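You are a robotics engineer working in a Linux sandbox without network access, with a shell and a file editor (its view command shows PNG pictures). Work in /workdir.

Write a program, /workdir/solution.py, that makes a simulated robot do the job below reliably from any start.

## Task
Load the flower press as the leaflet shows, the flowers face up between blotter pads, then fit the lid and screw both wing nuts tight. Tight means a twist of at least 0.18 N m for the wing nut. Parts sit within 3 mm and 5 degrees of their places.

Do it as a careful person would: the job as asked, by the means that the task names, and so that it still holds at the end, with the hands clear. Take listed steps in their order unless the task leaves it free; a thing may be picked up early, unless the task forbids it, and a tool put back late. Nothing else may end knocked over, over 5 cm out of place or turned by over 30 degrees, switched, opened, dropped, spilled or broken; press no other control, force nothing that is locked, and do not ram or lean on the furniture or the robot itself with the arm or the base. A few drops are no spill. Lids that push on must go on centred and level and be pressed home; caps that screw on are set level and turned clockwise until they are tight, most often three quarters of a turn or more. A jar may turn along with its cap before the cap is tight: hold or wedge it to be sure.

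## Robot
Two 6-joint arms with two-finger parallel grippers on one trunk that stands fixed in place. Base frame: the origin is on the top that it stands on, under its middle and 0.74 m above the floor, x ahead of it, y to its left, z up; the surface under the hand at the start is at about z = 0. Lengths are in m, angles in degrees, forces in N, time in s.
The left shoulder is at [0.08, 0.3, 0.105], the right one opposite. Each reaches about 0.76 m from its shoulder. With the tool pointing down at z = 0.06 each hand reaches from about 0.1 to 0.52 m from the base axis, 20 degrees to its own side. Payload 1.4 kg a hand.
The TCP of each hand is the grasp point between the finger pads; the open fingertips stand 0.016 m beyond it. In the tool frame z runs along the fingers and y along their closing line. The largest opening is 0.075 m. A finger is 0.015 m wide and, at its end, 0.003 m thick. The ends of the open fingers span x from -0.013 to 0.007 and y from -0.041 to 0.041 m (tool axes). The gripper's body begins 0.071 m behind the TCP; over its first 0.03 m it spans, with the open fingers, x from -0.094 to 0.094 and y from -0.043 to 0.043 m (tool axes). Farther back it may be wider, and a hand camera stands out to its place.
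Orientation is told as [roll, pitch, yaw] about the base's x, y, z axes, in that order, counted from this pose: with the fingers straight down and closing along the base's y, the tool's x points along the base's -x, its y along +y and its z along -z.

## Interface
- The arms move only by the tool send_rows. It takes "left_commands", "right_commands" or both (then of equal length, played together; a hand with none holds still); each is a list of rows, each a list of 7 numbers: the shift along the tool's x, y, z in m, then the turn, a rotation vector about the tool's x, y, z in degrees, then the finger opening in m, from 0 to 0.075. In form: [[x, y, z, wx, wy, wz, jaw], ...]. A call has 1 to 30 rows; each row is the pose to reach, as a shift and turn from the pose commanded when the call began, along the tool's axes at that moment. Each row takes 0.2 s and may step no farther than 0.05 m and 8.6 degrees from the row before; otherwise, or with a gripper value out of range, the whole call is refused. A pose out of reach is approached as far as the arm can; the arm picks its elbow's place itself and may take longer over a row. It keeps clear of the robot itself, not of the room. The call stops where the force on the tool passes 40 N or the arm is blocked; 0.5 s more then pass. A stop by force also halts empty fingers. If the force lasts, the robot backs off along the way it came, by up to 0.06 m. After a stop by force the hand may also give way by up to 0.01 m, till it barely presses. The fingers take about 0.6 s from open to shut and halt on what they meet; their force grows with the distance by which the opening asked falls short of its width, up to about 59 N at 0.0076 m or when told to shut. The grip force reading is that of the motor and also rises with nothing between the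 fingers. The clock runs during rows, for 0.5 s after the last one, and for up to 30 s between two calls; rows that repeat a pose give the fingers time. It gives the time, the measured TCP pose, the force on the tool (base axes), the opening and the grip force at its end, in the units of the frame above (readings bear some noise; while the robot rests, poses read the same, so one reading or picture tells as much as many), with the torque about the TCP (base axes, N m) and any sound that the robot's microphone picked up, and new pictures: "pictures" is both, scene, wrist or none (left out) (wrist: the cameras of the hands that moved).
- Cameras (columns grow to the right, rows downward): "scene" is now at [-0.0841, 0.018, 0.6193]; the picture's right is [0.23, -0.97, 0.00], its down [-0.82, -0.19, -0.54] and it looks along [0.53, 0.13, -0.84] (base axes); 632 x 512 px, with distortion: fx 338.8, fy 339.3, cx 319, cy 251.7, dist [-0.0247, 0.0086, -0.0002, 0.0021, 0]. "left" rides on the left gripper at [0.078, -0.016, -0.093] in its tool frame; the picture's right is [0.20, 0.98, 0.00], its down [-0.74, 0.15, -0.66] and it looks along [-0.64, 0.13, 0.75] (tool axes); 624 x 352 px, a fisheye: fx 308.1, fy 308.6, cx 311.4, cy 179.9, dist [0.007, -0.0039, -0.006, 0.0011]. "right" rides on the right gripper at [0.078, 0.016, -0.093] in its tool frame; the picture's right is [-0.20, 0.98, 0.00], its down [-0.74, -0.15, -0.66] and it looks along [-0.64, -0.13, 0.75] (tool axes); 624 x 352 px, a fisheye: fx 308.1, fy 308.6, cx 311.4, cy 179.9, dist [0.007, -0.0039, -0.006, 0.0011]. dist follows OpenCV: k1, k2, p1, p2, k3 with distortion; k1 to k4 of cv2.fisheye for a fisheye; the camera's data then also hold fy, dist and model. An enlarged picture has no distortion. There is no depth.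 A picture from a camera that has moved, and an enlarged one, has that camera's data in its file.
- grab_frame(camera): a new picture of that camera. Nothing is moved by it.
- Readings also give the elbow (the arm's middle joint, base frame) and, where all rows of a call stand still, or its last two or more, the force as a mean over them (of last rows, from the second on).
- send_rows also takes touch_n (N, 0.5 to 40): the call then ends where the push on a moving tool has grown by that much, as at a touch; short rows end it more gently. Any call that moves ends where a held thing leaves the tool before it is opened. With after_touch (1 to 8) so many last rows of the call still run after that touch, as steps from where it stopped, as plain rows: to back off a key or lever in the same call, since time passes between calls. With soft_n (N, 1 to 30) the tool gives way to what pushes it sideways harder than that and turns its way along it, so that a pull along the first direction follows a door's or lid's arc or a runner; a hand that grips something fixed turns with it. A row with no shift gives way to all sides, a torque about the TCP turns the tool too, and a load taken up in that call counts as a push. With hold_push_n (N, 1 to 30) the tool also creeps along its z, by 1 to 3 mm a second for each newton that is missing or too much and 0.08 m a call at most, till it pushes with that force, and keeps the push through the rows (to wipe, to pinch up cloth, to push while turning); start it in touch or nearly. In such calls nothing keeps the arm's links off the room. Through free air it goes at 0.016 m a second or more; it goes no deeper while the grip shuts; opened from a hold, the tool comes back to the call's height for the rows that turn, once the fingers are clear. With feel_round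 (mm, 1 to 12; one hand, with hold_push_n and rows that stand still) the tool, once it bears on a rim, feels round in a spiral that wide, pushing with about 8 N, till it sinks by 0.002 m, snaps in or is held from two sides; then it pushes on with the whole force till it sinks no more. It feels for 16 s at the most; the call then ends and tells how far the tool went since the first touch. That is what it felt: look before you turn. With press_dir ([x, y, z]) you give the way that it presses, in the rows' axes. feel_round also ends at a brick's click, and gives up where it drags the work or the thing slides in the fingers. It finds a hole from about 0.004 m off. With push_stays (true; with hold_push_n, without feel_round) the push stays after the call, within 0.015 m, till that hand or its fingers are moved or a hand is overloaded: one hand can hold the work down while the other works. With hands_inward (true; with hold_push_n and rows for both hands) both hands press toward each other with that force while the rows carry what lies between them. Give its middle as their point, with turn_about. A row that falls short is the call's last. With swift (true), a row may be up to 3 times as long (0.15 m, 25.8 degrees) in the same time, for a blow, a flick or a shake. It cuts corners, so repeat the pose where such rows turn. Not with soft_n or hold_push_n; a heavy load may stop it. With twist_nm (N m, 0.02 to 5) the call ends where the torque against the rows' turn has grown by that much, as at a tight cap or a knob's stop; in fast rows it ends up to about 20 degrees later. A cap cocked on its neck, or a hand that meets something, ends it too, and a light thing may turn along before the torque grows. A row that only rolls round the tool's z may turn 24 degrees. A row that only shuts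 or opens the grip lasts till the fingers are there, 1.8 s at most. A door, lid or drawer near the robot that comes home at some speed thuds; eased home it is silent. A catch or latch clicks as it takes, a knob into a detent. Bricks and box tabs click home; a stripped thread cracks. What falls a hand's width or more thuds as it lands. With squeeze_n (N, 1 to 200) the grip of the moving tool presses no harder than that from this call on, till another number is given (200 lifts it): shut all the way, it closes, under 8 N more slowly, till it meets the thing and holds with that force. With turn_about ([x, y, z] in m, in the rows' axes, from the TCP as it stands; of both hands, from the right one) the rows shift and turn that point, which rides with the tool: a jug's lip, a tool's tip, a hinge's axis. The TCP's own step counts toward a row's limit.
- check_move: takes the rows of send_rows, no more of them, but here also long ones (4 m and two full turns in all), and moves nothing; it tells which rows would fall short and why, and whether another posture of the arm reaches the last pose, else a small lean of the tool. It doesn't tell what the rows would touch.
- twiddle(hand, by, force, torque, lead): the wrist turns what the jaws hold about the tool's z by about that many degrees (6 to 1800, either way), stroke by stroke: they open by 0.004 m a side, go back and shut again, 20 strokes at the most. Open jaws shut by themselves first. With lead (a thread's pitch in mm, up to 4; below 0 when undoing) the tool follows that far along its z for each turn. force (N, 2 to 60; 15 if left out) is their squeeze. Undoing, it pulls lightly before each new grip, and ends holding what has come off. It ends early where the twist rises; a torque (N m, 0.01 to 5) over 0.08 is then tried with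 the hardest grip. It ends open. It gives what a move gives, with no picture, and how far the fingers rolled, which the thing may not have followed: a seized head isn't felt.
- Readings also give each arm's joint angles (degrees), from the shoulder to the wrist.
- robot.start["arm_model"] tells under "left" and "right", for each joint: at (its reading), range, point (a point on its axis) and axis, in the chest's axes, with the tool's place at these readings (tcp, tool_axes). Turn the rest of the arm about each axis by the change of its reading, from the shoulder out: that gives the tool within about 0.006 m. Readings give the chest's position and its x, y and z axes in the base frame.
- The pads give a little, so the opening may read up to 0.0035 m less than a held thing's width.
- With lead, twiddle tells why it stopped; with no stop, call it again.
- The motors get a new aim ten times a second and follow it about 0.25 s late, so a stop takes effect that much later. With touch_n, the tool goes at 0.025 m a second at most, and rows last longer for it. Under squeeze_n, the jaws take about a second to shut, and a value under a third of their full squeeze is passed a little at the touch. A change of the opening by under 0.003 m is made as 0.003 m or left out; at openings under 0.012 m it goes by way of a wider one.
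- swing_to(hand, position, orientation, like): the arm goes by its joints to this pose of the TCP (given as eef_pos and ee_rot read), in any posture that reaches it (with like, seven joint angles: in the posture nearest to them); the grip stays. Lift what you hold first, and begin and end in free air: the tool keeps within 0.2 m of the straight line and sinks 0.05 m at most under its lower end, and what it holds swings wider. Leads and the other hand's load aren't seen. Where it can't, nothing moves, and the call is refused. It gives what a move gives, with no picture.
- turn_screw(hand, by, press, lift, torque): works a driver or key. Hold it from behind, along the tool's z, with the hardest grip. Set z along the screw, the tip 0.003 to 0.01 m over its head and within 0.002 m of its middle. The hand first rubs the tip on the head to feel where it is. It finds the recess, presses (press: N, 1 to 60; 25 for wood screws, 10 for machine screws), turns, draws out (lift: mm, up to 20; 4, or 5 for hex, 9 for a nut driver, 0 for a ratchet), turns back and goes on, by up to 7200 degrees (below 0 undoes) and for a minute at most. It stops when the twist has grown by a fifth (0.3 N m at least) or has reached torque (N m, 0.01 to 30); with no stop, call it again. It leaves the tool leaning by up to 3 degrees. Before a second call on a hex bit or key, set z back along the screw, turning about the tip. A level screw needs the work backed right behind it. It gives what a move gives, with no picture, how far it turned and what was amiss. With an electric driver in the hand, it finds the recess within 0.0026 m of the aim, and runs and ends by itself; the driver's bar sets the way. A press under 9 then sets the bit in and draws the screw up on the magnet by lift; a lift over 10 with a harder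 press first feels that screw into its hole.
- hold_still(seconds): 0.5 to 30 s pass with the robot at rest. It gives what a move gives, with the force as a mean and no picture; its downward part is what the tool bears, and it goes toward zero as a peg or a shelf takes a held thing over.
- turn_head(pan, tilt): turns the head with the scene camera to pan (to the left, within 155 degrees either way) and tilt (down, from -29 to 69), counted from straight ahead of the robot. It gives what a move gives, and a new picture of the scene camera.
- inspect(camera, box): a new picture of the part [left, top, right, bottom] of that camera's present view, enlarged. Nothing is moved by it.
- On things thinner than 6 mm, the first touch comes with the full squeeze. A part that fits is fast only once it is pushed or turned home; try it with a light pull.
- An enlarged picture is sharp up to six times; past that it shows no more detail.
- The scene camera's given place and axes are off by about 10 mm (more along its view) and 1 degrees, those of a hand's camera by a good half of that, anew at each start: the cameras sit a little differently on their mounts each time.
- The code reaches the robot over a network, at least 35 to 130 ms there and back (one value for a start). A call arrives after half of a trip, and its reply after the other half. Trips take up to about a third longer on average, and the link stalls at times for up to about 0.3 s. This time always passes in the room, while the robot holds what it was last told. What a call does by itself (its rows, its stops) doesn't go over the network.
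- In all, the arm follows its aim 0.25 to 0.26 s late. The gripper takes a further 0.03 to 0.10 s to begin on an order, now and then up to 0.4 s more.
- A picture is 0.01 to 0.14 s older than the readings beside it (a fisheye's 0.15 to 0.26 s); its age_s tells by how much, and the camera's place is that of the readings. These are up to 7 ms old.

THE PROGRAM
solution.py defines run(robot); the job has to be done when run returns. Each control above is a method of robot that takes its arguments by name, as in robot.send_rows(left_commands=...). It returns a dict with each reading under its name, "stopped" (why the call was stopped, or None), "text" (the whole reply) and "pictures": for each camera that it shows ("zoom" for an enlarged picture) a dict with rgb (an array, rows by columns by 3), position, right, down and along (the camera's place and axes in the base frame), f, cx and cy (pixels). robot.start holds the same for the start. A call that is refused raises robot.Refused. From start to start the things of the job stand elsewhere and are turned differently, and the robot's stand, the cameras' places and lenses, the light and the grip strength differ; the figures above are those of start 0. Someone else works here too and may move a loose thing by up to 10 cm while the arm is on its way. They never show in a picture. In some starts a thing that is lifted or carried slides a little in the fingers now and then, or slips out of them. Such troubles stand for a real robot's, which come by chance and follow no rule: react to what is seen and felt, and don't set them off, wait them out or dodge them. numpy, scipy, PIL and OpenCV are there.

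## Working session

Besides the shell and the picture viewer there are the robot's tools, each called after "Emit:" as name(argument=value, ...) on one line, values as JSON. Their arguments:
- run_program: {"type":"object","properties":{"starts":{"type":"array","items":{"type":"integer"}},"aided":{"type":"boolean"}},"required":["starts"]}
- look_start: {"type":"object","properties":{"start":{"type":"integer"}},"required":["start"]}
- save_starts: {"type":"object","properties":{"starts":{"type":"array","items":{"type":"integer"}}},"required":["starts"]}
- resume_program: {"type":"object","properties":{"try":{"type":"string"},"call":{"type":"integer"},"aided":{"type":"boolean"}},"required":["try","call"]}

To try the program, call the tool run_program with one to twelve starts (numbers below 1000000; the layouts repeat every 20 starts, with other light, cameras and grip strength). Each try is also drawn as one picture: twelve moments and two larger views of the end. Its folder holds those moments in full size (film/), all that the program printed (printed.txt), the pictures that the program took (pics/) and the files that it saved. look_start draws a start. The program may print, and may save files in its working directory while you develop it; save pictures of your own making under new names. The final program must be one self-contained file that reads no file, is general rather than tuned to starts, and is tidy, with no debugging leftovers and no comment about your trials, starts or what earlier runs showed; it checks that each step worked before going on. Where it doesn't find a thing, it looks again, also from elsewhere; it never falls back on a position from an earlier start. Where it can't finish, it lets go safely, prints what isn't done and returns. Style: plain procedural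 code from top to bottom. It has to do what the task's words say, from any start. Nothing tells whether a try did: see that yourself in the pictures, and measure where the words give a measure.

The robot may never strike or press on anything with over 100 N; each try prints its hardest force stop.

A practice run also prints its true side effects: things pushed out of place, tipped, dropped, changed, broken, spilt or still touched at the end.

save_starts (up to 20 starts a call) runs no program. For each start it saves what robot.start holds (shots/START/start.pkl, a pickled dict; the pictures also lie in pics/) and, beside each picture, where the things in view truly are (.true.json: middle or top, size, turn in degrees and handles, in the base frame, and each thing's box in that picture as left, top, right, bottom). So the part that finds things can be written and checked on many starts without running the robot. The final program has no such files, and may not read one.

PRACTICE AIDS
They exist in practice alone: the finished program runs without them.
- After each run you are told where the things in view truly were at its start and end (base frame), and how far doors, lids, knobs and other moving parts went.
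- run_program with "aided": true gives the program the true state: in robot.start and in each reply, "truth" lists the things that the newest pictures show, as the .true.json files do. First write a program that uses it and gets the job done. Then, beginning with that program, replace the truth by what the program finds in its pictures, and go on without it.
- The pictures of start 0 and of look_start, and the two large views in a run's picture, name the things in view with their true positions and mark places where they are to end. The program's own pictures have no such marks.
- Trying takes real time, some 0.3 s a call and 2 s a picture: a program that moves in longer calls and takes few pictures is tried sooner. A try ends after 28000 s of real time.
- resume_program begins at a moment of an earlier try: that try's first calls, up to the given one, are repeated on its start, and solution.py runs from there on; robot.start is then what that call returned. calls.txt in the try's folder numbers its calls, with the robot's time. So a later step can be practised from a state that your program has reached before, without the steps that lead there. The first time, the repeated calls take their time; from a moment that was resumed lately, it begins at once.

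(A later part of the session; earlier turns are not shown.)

```bash
cd /workdir && cat src/55_bench.py src/60_slabs.py
```

```text
# ---------------------------------------------------------------- what lies on the bench

def lookouts():
    """Ways to look at the bench, each more thorough than the last; they take points and give a view."""
    yield scene_view
    for arm in job.arms:
        park(arm)
    yield scene_view
    for arm, places in ((job.left, ((0.4, 0.1), (0.18, 0.05), (0.45, 0.35), (0.25, 0.45))),
                        (job.right, ((0.42, -0.1), (0.25, -0.1), (0.35, -0.3)))):
        for place in places:
            goal = leaned(arm, view_pose(arm, np.r_[place, 0], azimuth(arm, place), 10 * DEG, height=0.15), 30 * DEG)
            if goal is not None:
                travel(arm, goal, exact=True, jaw=OPEN)
                yield lambda points: hand_view(arm, points)
        park(arm)


def survey(look):
    """Brings the lists of loose flowers and nuts up to date wherever the bench can be seen."""
    centre, half = np.array([0.33, 0.06, 0.0]), (0.28, 0.42)
    view = look(box_corners(*half, 0, 0.02) + centre)
    hide(view, apply(job.press, box_corners(0.1, 0.028, 0, job.stack + FLOWER_H * bool(job.layer))))
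    for side in job.nuts_on:
        hide(view, apply(job.press, box_corners(0.02, 0.02, job.stack, job.stack + 0.03) + (side * BOLT_X, 0, 0)))
    seen = []
    for kind, count in job.wanted.items():
        found = (spots(view, "brass", centre, half, 0.015, 0.009, 0.25) if kind == "nut"
                 else spots(view, kind, centre, half, 0.013, 0.017, 0.35))
        found = [spot for spot in found if spot.p[0] < job.back[0] + 0.04 and failures_at(spot.p) < 6
                 and all(apart(spot.p, thing.p) > 0.026 for thing in seen if kind == "nut")]
        seen += [Bag(kind=kind, **vars(spot)) for spot in found[:count]]
    hidden = [thing for thing in job.things if all(apart(thing.p, other.p) > 0.03 for other in seen)
              and sample(view.clear, project(view, ring(0.025, 0, 8) + thing.p)[:, None]).min() < 0.5]
    job.things = seen + hidden
    keep("survey", view, things=job.things)


def failures_at(place, arm=None):
    return sum(apart(place, other) < 0.02 and arm in (None, name) for other, name in job.failures)


def find_thing(kind):
    """The loose flower of this colour, or the nut, that is easiest to take."""
    def doubt(thing):
        return failures_at(thing.p) + 10 * max(0, (0.35 if kind == "nut" else 0.62) - thing.score)

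    best = None
    for patience, look in enumerate(lookouts()):
        survey(look)
        best = min((thing for thing in job.things if thing.kind == kind), default=None,
                   key=lambda thing: apart(thing.p, job.left.points[0]) + 0.2 * doubt(thing))
        if best is not None and doubt(best) <= 3 * patience:
            return best
    if best is None:
        raise Trouble("no %s was found" % (kind if kind == "nut" else kind + " flower"))
    return best


def map_board():
    """Notes the places that lie well within the spread of the kit, and so on its board."""
    places = [thing.p[:2] for thing in job.things if thing.score > 0.6] + [mark.T[:2, 3] for mark in job.marks]
    places += [T[:2, 3] for T in job.slabs["pad"]]
    hull = cv2.convexHull(np.array(places, np.float32))
    grid = ground_grid(np.mean(places, 0), 0.3, 0.3, BOARD_TOP, 0.005).reshape(-1, 3)
    job.board = grid[[cv2.pointPolygonTest(hull, (float(x), float(y)), True) > 0.022 for x, y, _ in grid]]


def slab_points(kind, z):
    length, width, _ = SLAB[kind]
    return np.array([(x, y, z) for x in np.linspace(-length, length, 19) for y in np.linspace(-width, width, 7)])


def bolt_points():
    return apply(job.press, [(x, 0, z) for x in (-BOLT_X, BOLT_X) for z in np.linspace(0, BOLT_TOP - RESTING_TOP["base"], 13)])


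def obstacles(ignore=None):
    """Points all over what stands on the bench."""
    points = [bolt_points(), apply(job.press, np.vstack([slab_points("base", 0), slab_points("pad", job.stack)]))]
    points += [apply(T, slab_points(kind, 0)) for kind, poses in job.slabs.items() for T in poses]
    points += [apply(job.press, ring(0.017, BOLT_TOP - 0.005, 16) + (side * BOLT_X, 0, 0)) for side in job.nuts_on]
    for thing in job.things + job.layer:
        if thing is not ignore:
            radius, z = (0.016, 0.008) if thing.kind == "nut" else (FLOWER_R, 0.004)
            points += [ring(radius, z, 16) + thing.p, ring(radius / 2, z, 6) + thing.p]
    return np.vstack(points)


def hand_gap(T, jaw, points):
    """How near a hand comes to these points; what lies between the open fingers counts as clear."""
    x, y, z = apply(inverse(T), points[points[:, 2] > apply(T, HAND_CORNERS)[:, 2].min() - 0.002]).T
    up, aside = TIP - z, np.abs(y)
    body = np.max([np.abs(x) - 0.1, aside - 0.045, z + 0.071], 0)
    roots = np.max([np.abs(x + 0.05) - 0.045, aside - jaw / 2 - 0.03, z + 0.055], 0)
    fingers = np.max([-up, x - 0.007, -0.8 * (x + 0.005 + 0.7 * up), 0.012 - aside, aside - jaw / 2 - 0.003 - 0.27 * up], 0)
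    return np.min([body, roots, fingers], initial=1.0)


def leaflet_gap(arm, T, jaw):
    """How near a hand and its wrist come to the leaflet, which leans away behind the kit."""
    wrist = apply(T, WRIST)
    motor = wrist - 0.016 * UP + 0.11 * unit((wrist - arm.points[0]) * [1, 1, 0])
    corners = [(x, side * (jaw / 2 + 0.03), -0.055) for x in (-0.094, 0.0) for side in (-1, 1)] + [(0.1, 0, -0.075)]
    x, y, z = np.vstack([apply(T, corners), motor]).T
    return np.maximum(0.82 * (job.back[0] + 0.7 * z - x), job.back[1] - y).min()


def crowding(arm, T, jaw, points):
    """A cost that grows as a hand in this pose gets close to other things."""
    near, leaflet = hand_gap(T, jaw, points), leaflet_gap(arm, T, jaw)
    return sum(slope * max(0, room - gap_) for gap_, room, slope in
               ((near, 0.008, 100), (near, 0.002, 500), (leaflet, 0.018, 150), (leaflet, 0.006, 500)))


def free_place():
    """A clear place on the board that both hands reach well."""
    room = cKDTree(obstacles()[:, :2]).query(job.board[:, :2])[0]
    far = np.max([np.linalg.norm(job.board[:, :2] - arm.points[0][:2], axis=1) for arm in job.arms], 0)
    press = np.linalg.norm(np.maximum(np.abs(apply(inverse(job.press), job.board))[:, :2] - SLAB["base"][:2], 0), axis=1)
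    cost = (0.1 * far + np.maximum(0, far - 0.42) + 8 * np.maximum(0, 0.04 - room) + 2 * np.maximum(0, 0.07 - press)
            + 0.02 * np.array([failures_at(place) for place in job.board]))
    return job.board[cost.argmin()]


def hand_over(place, tip_z, yaw, lean=0.0):
    """The tool's pose with the lowest corners of its fingertips at a height, round a place."""
    R = hand_axes(yaw, lean)
    grip = np.r_[place[:2], tip_z + 0.003 + 0.005 * np.sin(abs(lean))]
    return pose(R, grip - R @ (0, 0, TIP - 0.003))


def first_in_reach(arm, options, margin=6 * DEG):
    """The cheapest of these grips that the arm can take and lift from; or None."""
    return next((grip for grip in sorted(options, key=lambda grip: grip.cost)
                 if all(reach(arm, raised(grip.T, dz), margin) is not None for dz in (0.035, 0))), None)


def easiest_grip(arm, place, tip_z, jaw, leans, ignore=None, dislike=lambda yaw: 0.0):
    """The best pose for a hand round a place, with its cost; or None."""
    points, way, options = obstacles(ignore), azimuth(arm, place), []
    for turn in np.arange(-120, 121, 5) * DEG:
        for lean in leans:
            T = hand_over(place, tip_z, way + turn, lean)
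            cost = 0.1 * abs(turn) + 2 * lean + 0.8 * (lean > 0 or arm is job.right) + dislike(way + turn)
            options.append(Bag(T=T, arm=arm, cost=cost + crowding(arm, T, jaw, points)))
    return first_in_reach(arm, options)


def carry(arm, goal):
    """Takes a small thing to a pose by the lowest way that leads clear of the press and its bolts."""
    here, points, bolts = tool(arm), obstacles(), bolt_points()
    z = max(here[2, 3] + 0.02, goal[2, 3], 0.062)
    side = np.sign(apply(inverse(job.press), arm.points[0])[1])
    corner, gate, middle = apply(job.press, [(0.17, 0.09 * side, 0), (-0.005, 0.075 * side, 0), (-0.005, 0, 0)])
    for via in ([], [middle], [gate, middle], [corner, gate, middle], [middle, gate]):
        way = [raised(here, z - here[2, 3])] + [pose(goal[:3, :3], np.r_[p[:2], z]) for p in [*via, goal[:3, 3]]]
        poses = [nudged(a, gap(b, a) * share) for a, b in zip(way, way[1:]) for share in np.linspace(0, 1, 25)]
        if (all(hand_gap(T, arm.width, points) > 0.006 and leaflet_gap(arm, T, arm.width) > 0.006
                and min(apart(apply(T, (0, 0, TIP)), bolt) for bolt in bolts[::13]) > 0.027 for T in poses)
                and all(reach(arm, T) is not None for T in way)):
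            dbg("low way", len(via))
            return move(arm, way + [goal], step=0.025, exact=True)
    travel(arm, goal, step=0.025, exact=True)


def lean_of(T):
    return np.arcsin(T[:3, 2] @ (np.cos(facing(T)), np.sin(facing(T)), 0))


def put_aside(arm, dislike=lambda yaw: 0.0):
    """Sets down on a clear place whatever small thing a hand still holds, and lifts the hand clear."""
    if arm.jaw == 0 and arm.width > 0.008:
        grip = easiest_grip(arm, free_place(), BOARD_TOP + 0.003, FLOWER_JAW, [lean_of(tool(arm))], dislike=dislike)
        try:
            if grip is not None:
                travel(arm, above(arm, grip.T, 0.018), step=0.025, exact=True)
                approach(arm, grip.T, 0.002)
        except Mishap:
            pass
    back_off(arm)


def tip_over(arm, lean, extent):
    """Swings the hand to a far lean, low over a clear part of the board, and lets its load fall over.

    Extent is how far the load reaches below the fingertips.
    """
    points, bolts, options = obstacles(), bolt_points()[::13], []
    room, board = cKDTree(points[:, :2]), cKDTree(job.board[:, :2])
    height = max(0.005 - (HAND_CORNERS @ hand_axes(0, lean).T)[:, 2].min(), extent + 0.002 + TIP * np.cos(lean))
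    for place in job.board[::7]:
        for yaw in np.arange(0, 360, 15) * DEG:
            T = pose(hand_axes(yaw, lean), place + height * UP)
            landing, body, wrist = apply(T, [(0, 0, 0), (0, 0, -0.11), WRIST])
            cost = 100 * max(0, 0.055 - room.query(landing[:2])[0]) + 10 * board.query(body[:2])[0] + failures_at(place)
            if cost < 4 and 0.16 < apart(wrist, arm.points[0]) < 0.45 and min(apart(wrist, bolt) for bolt in bolts) > 0.11:
                options.append(Bag(T=T, cost=cost + crowding(arm, T, FLOWER_JAW, points)))
    for option in sorted(options, key=lambda option: option.cost):
        high = raised(option.T, job.travel_z - option.T[2, 3])
        upright = leaned(arm, pose(hand_axes(facing(high)), high[:3, 3]), 20 * DEG)
        if option.cost < 5 and upright is not None and all(reach(arm, T, 5 * DEG) is not None for T in (option.T, high)):
            dbg("tip over at", option.T[:3, 3], "yaw %.0f cost %.1f" % (facing(high) / DEG, option.cost))
            travel(arm, upright, step=0.025)
            move(arm, [high, raised(option.T, 0.02)], 0.02)
            move(arm, [raised(tool(arm), option.T[2, 3] - tool(arm)[2, 3])], 0.005)
            dbg("release", mm(gap(option.T, tool(arm))), arm.width, arm.reply[arm.name + "_contact_force"])
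            set_jaw(arm, FLOWER_JAW)
            return move(arm, [high, upright], 0.02)
    raise Mishap("there is no room to turn it over")


def back_off(arm):
    """Opens the fingers a little and lifts the hand clear."""
    if arm.jaw < arm.width - 0.001 or arm.jaw == 0:
        set_jaw(arm, min(OPEN, arm.width + 0.016))
    way = way_up(arm, tool(arm), job.travel_z)
    try:
        if way:
            move(arm, way, step=0.015)
    except Mishap:
        pass
    get_in_step(arm)


def attempts(count, what):
    """Counts the attempts at a step, and gives the step up after the last."""
    yield from range(count)
    raise Trouble(what)


# ---------------------------------------------------------------- the press, its pads and its lid

NEAR = (0.004, 0.004, 0.001, 0.3 * DEG, 0.3 * DEG, 2 * DEG)
ON_TOP = (0.003, 0.003, 0.003, 2 * DEG, 2 * DEG, 2 * DEG)
HELD = (0.006, 0.006, 0.004, 6 * DEG, 6 * DEG, 4 * DEG)


def set_press(T):
    """Notes the base's pose, with its x the way the left hand faces when it works there."""
    way = azimuth(job.left, T[:2, 3]) - 20 * DEG
    job.press = level(*T[:2, 3], RESTING_TOP["base"], way + wrap(heading(T) - way, np.pi))


def stack_top():
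    return RESTING_TOP["base"] + job.stack


def find_press():
    """Looks for a press that has been moved, by the slab on its top."""
    for look in lookouts():
        loose = [T for poses in job.slabs.values() for T in poses]
        for fit in find_slabs(look, job.top_kind, 2, loose, stack_top(), 0.45):
            if abs(fit.T[2, 3] - stack_top()) < 0.012:
                set_press(fit.T)
                park(job.right)
                return
    raise Trouble("the press was not found")


def look_at_press():
    """Finds the base anew with the left hand's camera, and gives the view."""
    arm = job.left
    park(job.right)
    for _ in attempts(3, "the press could not be made out"):
        goal = hand_over(apply(job.press, (-0.073, -0.02, 0)), job.travel_z - TIP, heading(job.press) + 11 * DEG)
        travel(arm, leaned(arm, goal, 30 * DEG) if reach(arm, goal) is None else goal, exact=True, jaw=arm.jaw and OPEN)
        view = hand_view(arm, apply(job.press, box_corners(0.115, 0.05, -0.015, 0.075)))
        keep("press", view, T=job.press, stack=job.stack)
        rim = Bag(**vars(view))
        if job.stack:
            hide(rim, apply(job.press, box_corners(0.1, 0.028, 0, job.stack + FLOWER_H)), 4)
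        for side in job.nuts_on:
            hide(rim, apply(job.press, box_corners(0.017, 0.017, job.stack, job.stack + 0.028) + (side * BOLT_X, 0, 0)))
        for spread, searches in ((NEAR, SEARCH), (3 * np.array(NEAR), WIDE_SEARCH)):
            fit = fit_slab(rim, "base", job.press, spread, searches, bolts_from=job.stack)
            dbg("press %.2f" % fit.share, fit.count, mm(gap(fit.T, job.press)))
            if fit.share > 0.7 and fit.count > 30:
                set_press(fit.T)
                return view
        find_press()


def next_slab(kind):
    """The pose of the loose pad or lid that is to go on next."""
    if not job.slabs[kind]:
        for look in lookouts():
            job.slabs[kind] = [fit.T for fit in find_slabs(look, kind, 1, [job.press])]
            if job.slabs[kind]:
                break
        else:
            raise Trouble("the %s was not found" % kind)
        park(job.right)
    job.slabs[kind].sort(key=lambda T: -T[0, 3])
    return job.slabs[kind].pop(0)


def over_press(kind, hold, underside):
    """The tool's pose that holds the slab level and true to the bolts, with its underside at a height."""
    T = level(*job.press[:2, 3], underside + SLAB[kind][2], heading(job.press))
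    return T @ level(0, 0, 0, 0 if hold[0, 0] < 0 else np.pi) @ inverse(hold)


def slab_grip(kind, T):
    """The pose in which the left hand best takes a resting slab across its width."""
    arm, points, options = job.left, obstacles(), []
    floor = BOARD_TOP if T[2, 3] - SLAB[kind][2] > 0.004 else 0.0
    slope = np.arcsin(T[2, 0]) * (tilt(T) > 2 * DEG)
    for yaw, sense in ((heading(T), 1), (heading(T) + np.pi, -1)):
        for shift in np.arange(-0.04, 0.041, 0.01):
            for lean in np.array([0, 7, 14, 21]) * DEG:
                place = apply(T, (shift, 0, 0))
                tip_z = max(place[2] - (0.0075 if kind == "pad" else 0.0095), floor + 0.0015)
                grip = hand_over(place, tip_z, yaw, lean + sense * slope)
                hover, down = (over_press(kind, inverse(grip) @ T, z) for z in (BOLT_TOP + 0.018, stack_top()))
                cost = (20 * abs(shift) + 3 * lean + 0.1 * abs(wrap(yaw - heading(job.press)))
                        + crowding(arm, grip, OPEN, points) + crowding(arm, down, OPEN, bolt_points())
                        + 10 * (reach(arm, hover) is None))
                options.append(Bag(T=grip, cost=cost))
    grip = first_in_reach(arm, options, 4 * DEG)
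    if grip is None:
        raise Mishap("the %s lies out of reach" % kind)
    dbg("grip cost %.1f" % grip.cost, mm(apply(inverse(T), grip.T[:3, 3])), "tilt %.0f yaw %.0f" % (tilt(grip.T) / DEG, facing(grip.T) / DEG))
    return grip.T


def holds_slab(kind):
    return job.left.jaw == 0 and abs(job.left.width - 2 * SLAB[kind][1] + 0.001) < 0.004


def take_slab(kind, T):
    """Picks up a pad or the lid; gives its pose in the hand and the pose in which it was taken."""
    arm, grip = job.left, slab_grip(kind, T)
    for looks in range(3):
        travel(arm, above(arm, grip, 0.035), exact=True, jaw=OPEN)
        view = hand_view(arm, apply(T, box_corners(0.11, 0.04, -0.005, 0.005)))
        fit = fit_slab(view, kind, T, LOOSE, WIDE_SEARCH)
        keep("take_" + kind, view, T0=T, T=fit.T)
        dbg("take", kind, "%.2f" % fit.share, fit.count, mm(gap(fit.T, T)))
        if fit.share < 0.65:
            raise Mishap("the %s is no longer where it was" % kind)
        T, grip = fit.T, slab_grip(kind, fit.T)
        if np.linalg.norm(gap(grip, tool(arm))[3:]) < 20 * DEG:
            break
    approach(arm, grip, 0.0012, 0.016, span=0.04)
    set_jaw(arm, 0.0, squeeze_n=25)
    dbg("width", arm.width, arm.reply["left_grasp_force"])
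    if not holds_slab(kind):
        raise Mishap("the %s was not gripped" % kind)
    return inverse(tool(arm)) @ T, tool(arm)


def slab_in_hand(kind, hold):
    """Looks how the held slab sits in the hand now."""
    arm, tip = job.left, pose(p=(0, 0, TIP - 0.004))
    if not holds_slab(kind):
        raise Mishap("the %s slipped out" % kind)
    view, fits = hand_view(arm, apply(tool(arm) @ hold, box_corners(0.115, 0.035, -0.015, 0.015))), []
    for shift, pitch in ((0, 0), (0, 9), (0, -9), (0.012, 0), (-0.012, 0), (0, 18), (0, -18)):
        slid = nudged(tip, np.array([shift, 0, 0, 0, pitch * DEG, 0])) @ inverse(tip)
        fits.append(fit_slab(view, kind, tool(arm) @ slid @ hold, HELD, WIDE_SEARCH))
        if fits[-1].share > 0.8:
            break
    fit = max(fits, key=lambda fit: fit.share)
    keep("held_" + kind, view, T0=tool(arm) @ hold, T=fit.T)
    dbg("held", kind, "%.2f" % fit.share, fit.count, len(fits), mm(gap(fit.T, tool(arm) @ hold)))
    if fit.share < 0.6:
        raise Mishap("the %s has slid in the hand" % kind)
    return inverse(tool(arm)) @ fit.T


def swing_over(goal, **options):
    """Carries a held slab to a pose above the bolts; a wide turn is made well clear of the leaflet."""
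    arm = job.left
    here, via = tool(arm), np.r_[arm.points[0][:2] + (0.25, 0.02), TRAVEL_Z + 0.004]
    way = way_up(arm, here, via[2])
    if abs(wrap(facing(here) - facing(goal))) > 45 * DEG:
        way += [T for T in (pose(here[:3, :3], via), pose(goal[:3, :3], via)) if reach(arm, T) is not None]
    move(arm, way + way_up(arm, goal, TRAVEL_Z)[::-1] + [goal], 0.025, **options)


def fit_over_bolts(kind, hold):
    """Carries the held slab to the press, threads it on both bolts and sets it down."""
    arm = job.left
    swing_over(above(arm, over_press(kind, hold, BOLT_TOP + 0.003), 0.011), exact=True)
    for attempt in range(6):
        hold = slab_in_hand(kind, hold)
        aside = 0.0012 * (attempt > 1) * np.array([np.cos(attempt * np.pi / 2), np.sin(attempt * np.pi / 2), 0, 0, 0, 0])
        approach(arm, nudged(over_press(kind, hold, BOLT_TOP + 0.003), aside), 0.0005, 0.009, hold[:3, 3], BOLT_X)
        move(arm, [raised(tool(arm), -0.012)], 0.003)
        dbg("first", mm(gap(over_press(kind, hold, BOLT_TOP - 0.009) @ hold, tool(arm) @ hold)))
        hold = slab_in_hand(kind, hold)
        if apply(tool(arm) @ hold, [(x, 0, -SLAB[kind][2]) for x in (-BOLT_X, BOLT_X)])[:, 2].max() < BOLT_TOP - 0.004:
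            break
        dbg("MISSED")
        keep("scene_miss", scene_view(apply(job.press, box_corners(0.125, 0.06, -0.02, 0.08))), T=tool(arm) @ hold, press=job.press)
        move(arm, [raised(tool(arm), 0.015), above(arm, over_press(kind, hold, BOLT_TOP + 0.003), 0.011)], 0.005, exact=True)
    else:
        raise Mishap("the %s would not go over the bolts" % kind)
    bed = job.top + (0.002 if job.stack == 0 else 0.0008 + FLOWER_H * bool(job.layer))
    move(arm, [raised(tool(arm), over_press(kind, hold, bed)[2, 3] - tool(arm)[2, 3])], 0.005)
    dbg("down", mm(gap(over_press(kind, hold, bed) @ hold, tool(arm) @ hold)))
    set_jaw(arm, 0.07)
    move(arm, [raised(tool(arm), 0.015)], 0.005)


def put_back(kind, grip):
    """Takes a slab that is still in the hand back to where it was picked up."""
    try:
        if holds_slab(kind):
            swing_over(raised(grip, 0.02))
            move(job.left, [raised(grip, 0.003)], 0.005)
    except Mishap:
        pass


def slab_is_on(kind):
    """Looks whether a new slab lies true on the stack, and notes it if so."""
    below = job.stack
    job.stack += SLAB[kind][2] + FLOWER_H * bool(job.layer)
    view = look_at_press()
    fit = fit_slab(view, kind, raised(job.press, job.stack), ON_TOP, holes=False)
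    off = gap(fit.T, raised(job.press, job.stack))
    dbg("on top", kind, "%.2f" % fit.share, fit.count, mm(off))
    if fit.share < 0.7 or np.abs(off[:2]).max() > 0.003 or abs(off[2]) > 0.004 or tilt(fit.T) > 3 * DEG:
        job.stack = below
        return False
    job.top, job.top_kind, job.layer = fit.T[2, 3], kind, []
    return True


def add_slab(kind):
    """Puts a pad or the lid on the stack."""
    colour = job.layer and job.layer[0].kind
    for attempt in attempts(6, "the %s could not be fitted" % kind):
        grip = None
        try:
            if attempt and colour:
                add_flowers(colour)
            elif attempt or job.stack == 0:
                look_at_press()
            hold, grip = take_slab(kind, next_slab(kind))
            fit_over_bolts(kind, hold)
        except Mishap as mishap:
            dbg("MISHAP", mishap)
            keep("scene_mishap", scene_view(box_corners(0.2, 0.3, 0, 0.02) + (0.33, 0.2, 0)))
            if grip is not None:
                put_back(kind, grip)
            back_off(job.left)
        if grip is not None and slab_is_on(kind):
            return
```

```bash
cd /workdir && cat src/70_flowers.py; cat devrun.py; cat tmp/sol_full.py; cat tmp/sol_nuts.py; cat build.sh
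```

```text
# ---------------------------------------------------------------- flowers

LYING = (0.006, 0.006, 0.005, 20 * DEG, 20 * DEG, 1e-3)
LEVEL = (0.004, 0.004, 0.0002, 0.5 * DEG, 0.5 * DEG, 1e-3)
LAID = (0.004, 0.004, 0.0003, 10 * DEG, 10 * DEG, 1e-3)
PINCHED = (0.004, 0.004, 0.001, 8 * DEG, 8 * DEG, 1e-3)
FLOWER_MIDDLE = np.array([0, 0, FLOWER_H / 2])
FLOWER_SQUEEZE = 2
LEANS = np.arange(0, 31, 5) * DEG
SCOOP_LEAN, FLIP_LEAN, SCOOP_AHEAD = 40 * DEG, -65 * DEG, (-0.0012, 0, 0.001)


def is_scooping(T):
    return tilt(T) > (LEANS[-1] + SCOOP_LEAN) / 2


def hide_bolts(view, above_z):
    for x in (-BOLT_X, BOLT_X):
        hide(view, apply(job.press, box_corners(0.0035, 0.0035, above_z - RESTING_TOP["base"],
                                                BOLT_TOP - RESTING_TOP["base"]) + (x, 0, 0)))


def flower_view(arm, T):
    view = hand_view(arm, box_corners(0.04, 0.04, -0.008, 0.015) + T[:3, 3])
    hide_bolts(view, T[2, 3] + FLOWER_H)
    return view


def see_flower(arm, colour, T, spread):
    """Fits a loose flower near this pose in a close picture from a hand."""
    view = flower_view(arm, T)
    near = spots(view, colour, T[:3, 3], (0.022, 0.022), T[2, 3] + 0.005, 0.017, 0.3)
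    fit = fit_flower(view, colour, pose(T[:3, :3], np.r_[near[0].p[:2], T[2, 3]]), spread) if near else None
    keep("flower", view, T0=T, T=fit and fit.T, colour=colour)
    if fit:
        dbg("see", colour, "%.2f %.2f" % (fit.cover, fit.snug), fit.face_down, fit.anchored, mm(gap(fit.T, T)[:3]), mm(fit.T[:3, 3]), "tilt %.0f" % (tilt(fit.T) / DEG))
    if fit is None or fit.cover < 0.8 or fit.snug < (0.4 if fit.anchored else 0.6):
        raise Mishap("the flower is no longer where it was")
    z = min((0, BOARD_TOP, RESTING_TOP["lid"], RESTING_TOP["pad"], job.top), key=lambda z: abs(z - fit.T[2, 3]))
    if tilt(fit.T) < 8 * DEG and abs(z - fit.T[2, 3]) < 0.0035 and not is_scooping(tool(arm)):
        fit.T = fit_flower(view, colour, pose(p=np.r_[fit.T[:2, 3], z]), LEVEL).T
    return fit


def flower_in_hand(arm, colour, hold):
    """Looks how the held flower, which the fingers squash a little, sits in the hand now."""
    if arm.width < 0.02:
        raise Mishap("the flower slipped out")
    T, across = tool(arm) @ hold, hold[1, :3]
    view = flower_view(arm, T)
    fit = fit_flower(view, colour, T, PINCHED, np.eye(3) - np.outer(across, across) * (1 - arm.width / FLOWER_R / 2))
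    keep("heldflower", view, T0=T, T=fit.T, colour=colour, hold=hold, width=arm.width)
    dbg("in hand %.2f %.2f" % (fit.cover, fit.snug), fit.face_down, fit.anchored, mm(gap(fit.T, T)))
    return inverse(tool(arm)) @ fit.T if fit.cover > 0.75 and fit.snug > (0.3 if fit.anchored else 0.6) else hold


def flower_grip(arm, flower, T, face_down=False):
    """The way in which a hand takes a flower: a tilted one across its slope, one face down with a far lean."""
    tilted, middle, now = tilt(T) > 8 * DEG, apply(T, FLOWER_MIDDLE), facing(tool(arm))
    tip_z = max(BOARD_TOP + 0.0005, middle[2] - 0.003) if tilted else T[2, 3] + 0.002
    close, failures = apart(tool(arm)[:3, 3], middle) < 0.04, failures_at(middle, arm.name)

    def dislike(yaw):
        slope = abs(T[:3, 2] @ (-np.sin(yaw), np.cos(yaw), 0)) * tilted
        return (12 * slope + 0.5 * close * abs(wrap(yaw - now)) + 0.6 * failures
                + 0.2 * min(failures, 1) * np.cos(2 * yaw + 2 * failures))

    if face_down and not tilted:
        scoop = easiest_grip(arm, middle, tip_z - 0.0007, FLOWER_JAW, [SCOOP_LEAN], flower, dislike)
        if scoop is not None and scoop.cost < 5:
            scoop.T = scoop.T @ pose(p=SCOOP_AHEAD)
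            return scoop
    return easiest_grip(arm, middle, tip_z, FLOWER_JAW, LEANS, flower, dislike)


def look_at_flower(arm, flower):
    """Takes the hand over a flower; gives the flower's fit and the pose in which to take it."""
    fit = Bag(T=pose(p=flower.p - FLOWER_MIDDLE), face_down=False)
    for looks in range(4):
        grip = flower_grip(arm, flower, fit.T, fit.face_down)
        if grip is None:
            raise Mishap("the flower lies out of reach")
        if looks == 3 or looks and np.linalg.norm(gap(grip.T, tool(arm))[3:]) < 12 * DEG:
            return fit, grip.T
        travel(arm, above(arm, grip.T, 0.03), None if apart(tool(arm)[:3, 3], flower.p) > 0.04 else 0,
               exact=True, jaw=FLOWER_JAW)
        fit = see_flower(arm, flower.kind, fit.T, LAID if flower.p[2] > job.top else LYING)
        flower.p = apply(fit.T, FLOWER_MIDDLE)


def pinch_flower(arm, T):
    """Shuts the fingers lightly on a flower; gives its pose in the hand."""
    width = set_jaw(arm, 0.0, squeeze_n=FLOWER_SQUEEZE)
    dbg("width", width, arm.reply[arm.name + "_grasp_force"])
    if not 0.026 < width < 0.042:
        raise Mishap("the flower was not gripped")
    hold = inverse(tool(arm)) @ T
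    hold[1, 3] -= apply(hold, FLOWER_MIDDLE)[1]
    return hold


def flower_goal(hold, place, R):
    """The tool's pose, with these axes, in which the held flower hangs just over a place."""
    rim = apply(hold, np.vstack([ring(0.017, 0), ring(0.017, FLOWER_H)]))
    lowest = (np.vstack([rim, box_corners(0.005, 0.02, 0, TIP)]) @ R.T)[:, 2].min()
    return pose(R, np.r_[place[:2] - (R @ apply(hold, FLOWER_MIDDLE))[:2], place[2] + 0.0012 - lowest])


def set_flower_down(arm, colour, hold, place, R, tolerance):
    """Carries the held flower to a place, with the hand's axes R, and lets it go there."""
    carry(arm, above(arm, flower_goal(hold, place, R), 0.018))
    hold = flower_in_hand(arm, colour, hold)
    approach(arm, flower_goal(hold, place, R), tolerance)
    set_jaw(arm, FLOWER_JAW - 0.004)
    move(arm, [raised(tool(arm), 0.02)], 0.008)


def pass_flower(arm, colour, hold):
    """Lays the held flower flat on the board where the left hand can take it straight."""
    place, lean = free_place(), lean_of(tool(arm))
    grip = easiest_grip(arm, place, BOARD_TOP + 0.002, FLOWER_JAW, [lean])
    if grip is None:
        raise Mishap("there is no way to put the flower down")
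    dbg("pass to", place, "lean %.0f" % (lean / DEG))
    set_flower_down(arm, colour, hold, place, grip.T[:3, :3], 0.002)
    job.things.append(Bag(kind=colour, p=place + FLOWER_MIDDLE, score=1.0))


def fetch_flower(flower, place):
    """Brings a flower to its place on the pad, or first to where the left hand can take it straight.

    Tells whether the pad is to be looked at again.
    """
    grips = [flower_grip(arm, flower, pose(p=flower.p - FLOWER_MIDDLE)) for arm in job.arms]
    grips = grips[:1] if flower.p[2] > job.top and grips[0] else grips
    arm = min(filter(None, grips), key=lambda grip: grip.cost, default=Bag(arm=job.left)).arm
    dbg("flower", flower.kind, flower.p, "%.2f" % flower.score, arm.name, [g and round(float(g.cost), 1) for g in grips], len(job.things))
    try:
        park(job.right if arm is job.left else job.left)
        fit, grip = look_at_flower(arm, flower)
        approach(arm, grip, 0.0009 if is_scooping(grip) else 0.0014, 0.014)
        hold = pinch_flower(arm, fit.T)
        job.things = [thing for thing in job.things if thing is not flower]
        if arm is job.left and tilt(hold) < 6 * DEG and tilt(grip) < 3 * DEG and not fit.face_down:
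            set_flower_down(arm, flower.kind, hold, place, hand_axes(heading(job.press)), 0.0007)
            return True
        if is_scooping(grip):
            tip_over(arm, FLIP_LEAN, FLOWER_R)
            park(arm)
        else:
            pass_flower(arm, flower.kind, hold)
        return flower.p[2] > job.top
    except Mishap as mishap:
        dbg("MISHAP", mishap)
        job.failures.append((flower.p, arm.name))
        job.things = [thing for thing in job.things if thing is not flower]
        put_aside(arm)
        return arm is job.left


def look_at_layer(colour):
    """Looks at the top pad; gives the places that are still empty and the flowers that lie amiss."""
    view, top = look_at_press(), raised(job.press, job.stack)
    near = [spot.p for spot in spots(view, colour, top[:3, 3], (0.12, 0.12), top[2, 3] + 0.005, 0.017, 0.45)
            if np.all(np.abs(apply(inverse(top), spot.p)[:2]) < SLAB["pad"][:2])]
    bare = Bag(**vars(view))
    for p in near:
        hide(bare, flower_cloud() * 1.1 + p - FLOWER_MIDDLE)
    pad = fit_slab(bare, "pad", top, ON_TOP, holes=False)
    dbg("pad %.2f" % pad.share, pad.count, mm(gap(pad.T, top)))
    if pad.share > 0.6:
        top = nudged(top, gap(pad.T, top) * (0.5, 0.5, 1, 0, 0, 0.5))
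    places = [apply(top, (k * SPOT_PITCH, 0, 0)) for k in (-1, 1, 0)]
    job.top, job.layer, strays = top[2, 3], [], []
    hide_bolts(view, job.top + FLOWER_H)
    for p in near:
        fit = fit_flower(view, colour, pose(p=np.r_[p[:2], job.top]), LAID)
        flower = Bag(kind=colour, p=apply(fit.T, FLOWER_MIDDLE), score=1.0)
        off = min(apart(flower.p, place) for place in places)
        dbg("  laid %.2f %.2f" % (fit.cover, fit.snug), fit.face_down, fit.anchored, mm(apply(inverse(top), flower.p)[:2]), "tilt %.0f" % (tilt(fit.T) / DEG))
        (job.layer if off < 0.0018 and tilt(fit.T) < 10 * DEG and not fit.face_down else strays).append(flower)
    job.wanted[colour] = 3 - len(job.layer)
    return [place for place in places if all(apart(flower.p, place) > 0.01 for flower in job.layer)], strays


def add_flowers(colour):
    """Lays three flowers of a colour on the top pad, and sets right any that lie amiss."""
    changed = True
    for _ in attempts(24, "the %s flowers could not all be laid" % colour):
        try:
            if changed:
                empty, strays = look_at_layer(colour)
            if not empty:
                return
            if strays:
                job.things += strays
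                fetch_flower(strays[0], min(empty, key=lambda place: apart(place, strays[0].p)))
                job.things = [thing for thing in job.things if all(thing is not stray for stray in strays)]
            else:
                changed = fetch_flower(find_thing(colour), empty[0])
        except Mishap as mishap:
            dbg("MISHAP outer", mishap)
            for arm in job.arms:
                back_off(arm)


"""dev wrapper: records calls, allows checkpoints."""
import sys; sys.path.insert(0,'/workdir')
from dv import *
import os, traceback
class Rec:
    def __init__(s,robot):
        s.r=robot; s.start=robot.start; s.Refused=robot.Refused; s.n=0; s.log=[]; s.last=robot.start; s.truth=robot.start.get('truth')
    def __getattr__(s,name):
        f=getattr(s.r,name)
        def g(**kw):
            r=f(**kw); s.n+=1; s.last=r
            if r.get('truth'): s.truth=r['truth']
            s.log.append((s.n,name,kw,{k:v for k,v in r.items() if k not in('pictures','text')}))
            odd=[k for k in r if not any(k.startswith(p) for p in('left_','right_','chest','head','time','text','stopped','pictures','truth')) and 'joints allow' not in k and 'stops so far' not in k]
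            if r.get('stopped') or (odd and name!='inspect' and name!='grab_frame'): dbg('!! call',s.n,name,r.get('stopped'),[(k,r[k]) for k in odd])
            return r
        return g
F=[None]; T0=time.time()
def dbg(*a):
    if F[0] is None: F[0]=open('dbg.txt','a')
    print('[%d %ds]'%(getattr(getattr(job,'robot',None),'n',0),time.time()-T0),*a,file=F[0],flush=True)
core.dbg=dbg
def state(): return {k:v for k,v in vars(job).items() if k!='robot'}
def checkpoint(name):
    pickle.dump((job.robot.n,state()),open('ck_%s.pkl'%name,'wb')); dbg('CHECKPOINT',name)
def restore(robot,path):
    n,st=pickle.load(open(path,'rb')); vars(job).update(st); job.robot=robot; robot.n=n
    for a in job.arms: a.primed=getattr(a,'primed',False)
NV=[0]
def keep(tag,view,**kw):
    os.makedirs('views',exist_ok=True); NV[0]+=1
    d={k:v for k,v in vars(view).items() if k in('lens','T')}; d['rgb']=(view.rgb-4).astype(np.uint8); d['clear']=view.clear>0.5
    d['tint']=(float(np.log(view.rgb[0,0,0]/view.rgb[0,0,1])-view.red[0,0]),float(np.log(view.rgb[0,0,1]/view.rgb[0,0,2])-view.yellow[0,0]))
    pickle.dump((d,kw),open('views/%04d_%03d_%s.pkl'%(job.robot.n,NV[0],tag),'wb'))
def getview(f):
    d,kw=pickle.load(open(f,'rb')); v=make_view(dict(d['lens'],rgb=d['rgb']),d['T'],d['tint']); v.clear=d['clear'].astype(np.float32); return v,kw
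def guarded(robot,fn):
    R=Rec(robot)
    try: fn(R)
    except Exception: dbg(traceback.format_exc()); print(traceback.format_exc()[-300:])
    pickle.dump(R.log,open('log.pkl','wb')); pickle.dump(LAGS,open('lags.pkl','wb')); dbg('end cpu',time.process_time())
def spy(name,fn):
    f=getattr(core,name)
    def g(*a,**k):
        r=f(*a,**k); fn(r,*a,**k); return r
    setattr(core,name,g)
core.keep=keep
def mm(g): return (np.asarray(g)*np.r_[[1000]*3,[1/DEG]*3][:len(g)]).round(2)
core.mm=mm
LAGS=[]
_ll=core.learn_lag
def ll(arm,motor,direction,rate):
    LAGS.append((arm.name,rate,arm.motor.copy(),np.array(direction,float),lag_along(arm,direction)+motor-arm.motor,motor-arm.motor)); _ll(arm,motor,direction,rate)
core.learn_lag=ll
import sys; sys.path.insert(0,'/workdir')
from devrun import *
def main(R):
    set_up(R); first_survey(); calibrate()
    dbg('misfit',job.misfit.round(1)); checkpoint('cal')
    take_stock(); dbg('things',[(t.kind,tuple(t.p[:2].round(3).tolist()),round(t.score,2)) for t in job.things],[T[:2,3].round(3) for T in job.slabs['pad']])
    for n,colour in enumerate(LAYERS):
        add_slab('pad'); checkpoint('pad%d'%n)
        add_flowers(colour); checkpoint('layer%d'%n)
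    add_slab('pad'); checkpoint('pad3')
    add_slab('lid'); checkpoint('lid')
def run(robot): guarded(robot,main)
import sys; sys.path.insert(0,'/workdir')
from devrun import *
def main(R):
    restore(R,'/workdir/runs/016_start0/ck_lid.pkl'); job.nuts_on={}
    _sd=core.screw_down
    def sd(side,tight):
        dbg('SCREW',side,tight); _sd(side,tight); checkpoint('nut_%d_%d_%d'%(side,tight,R.n))
    core.screw_down=sd
    try: add_nuts(); check_press()
    except (Trouble,Mishap) as e: dbg('TROUBLE',e)
    withdraw()
def run(robot): guarded(robot,main)
#!/bin/bash
cd /workdir && cat src/*.py | python3 -c "import sys; print(sys.stdin.read().rstrip())" > core.py && python3 -c "import core"
```

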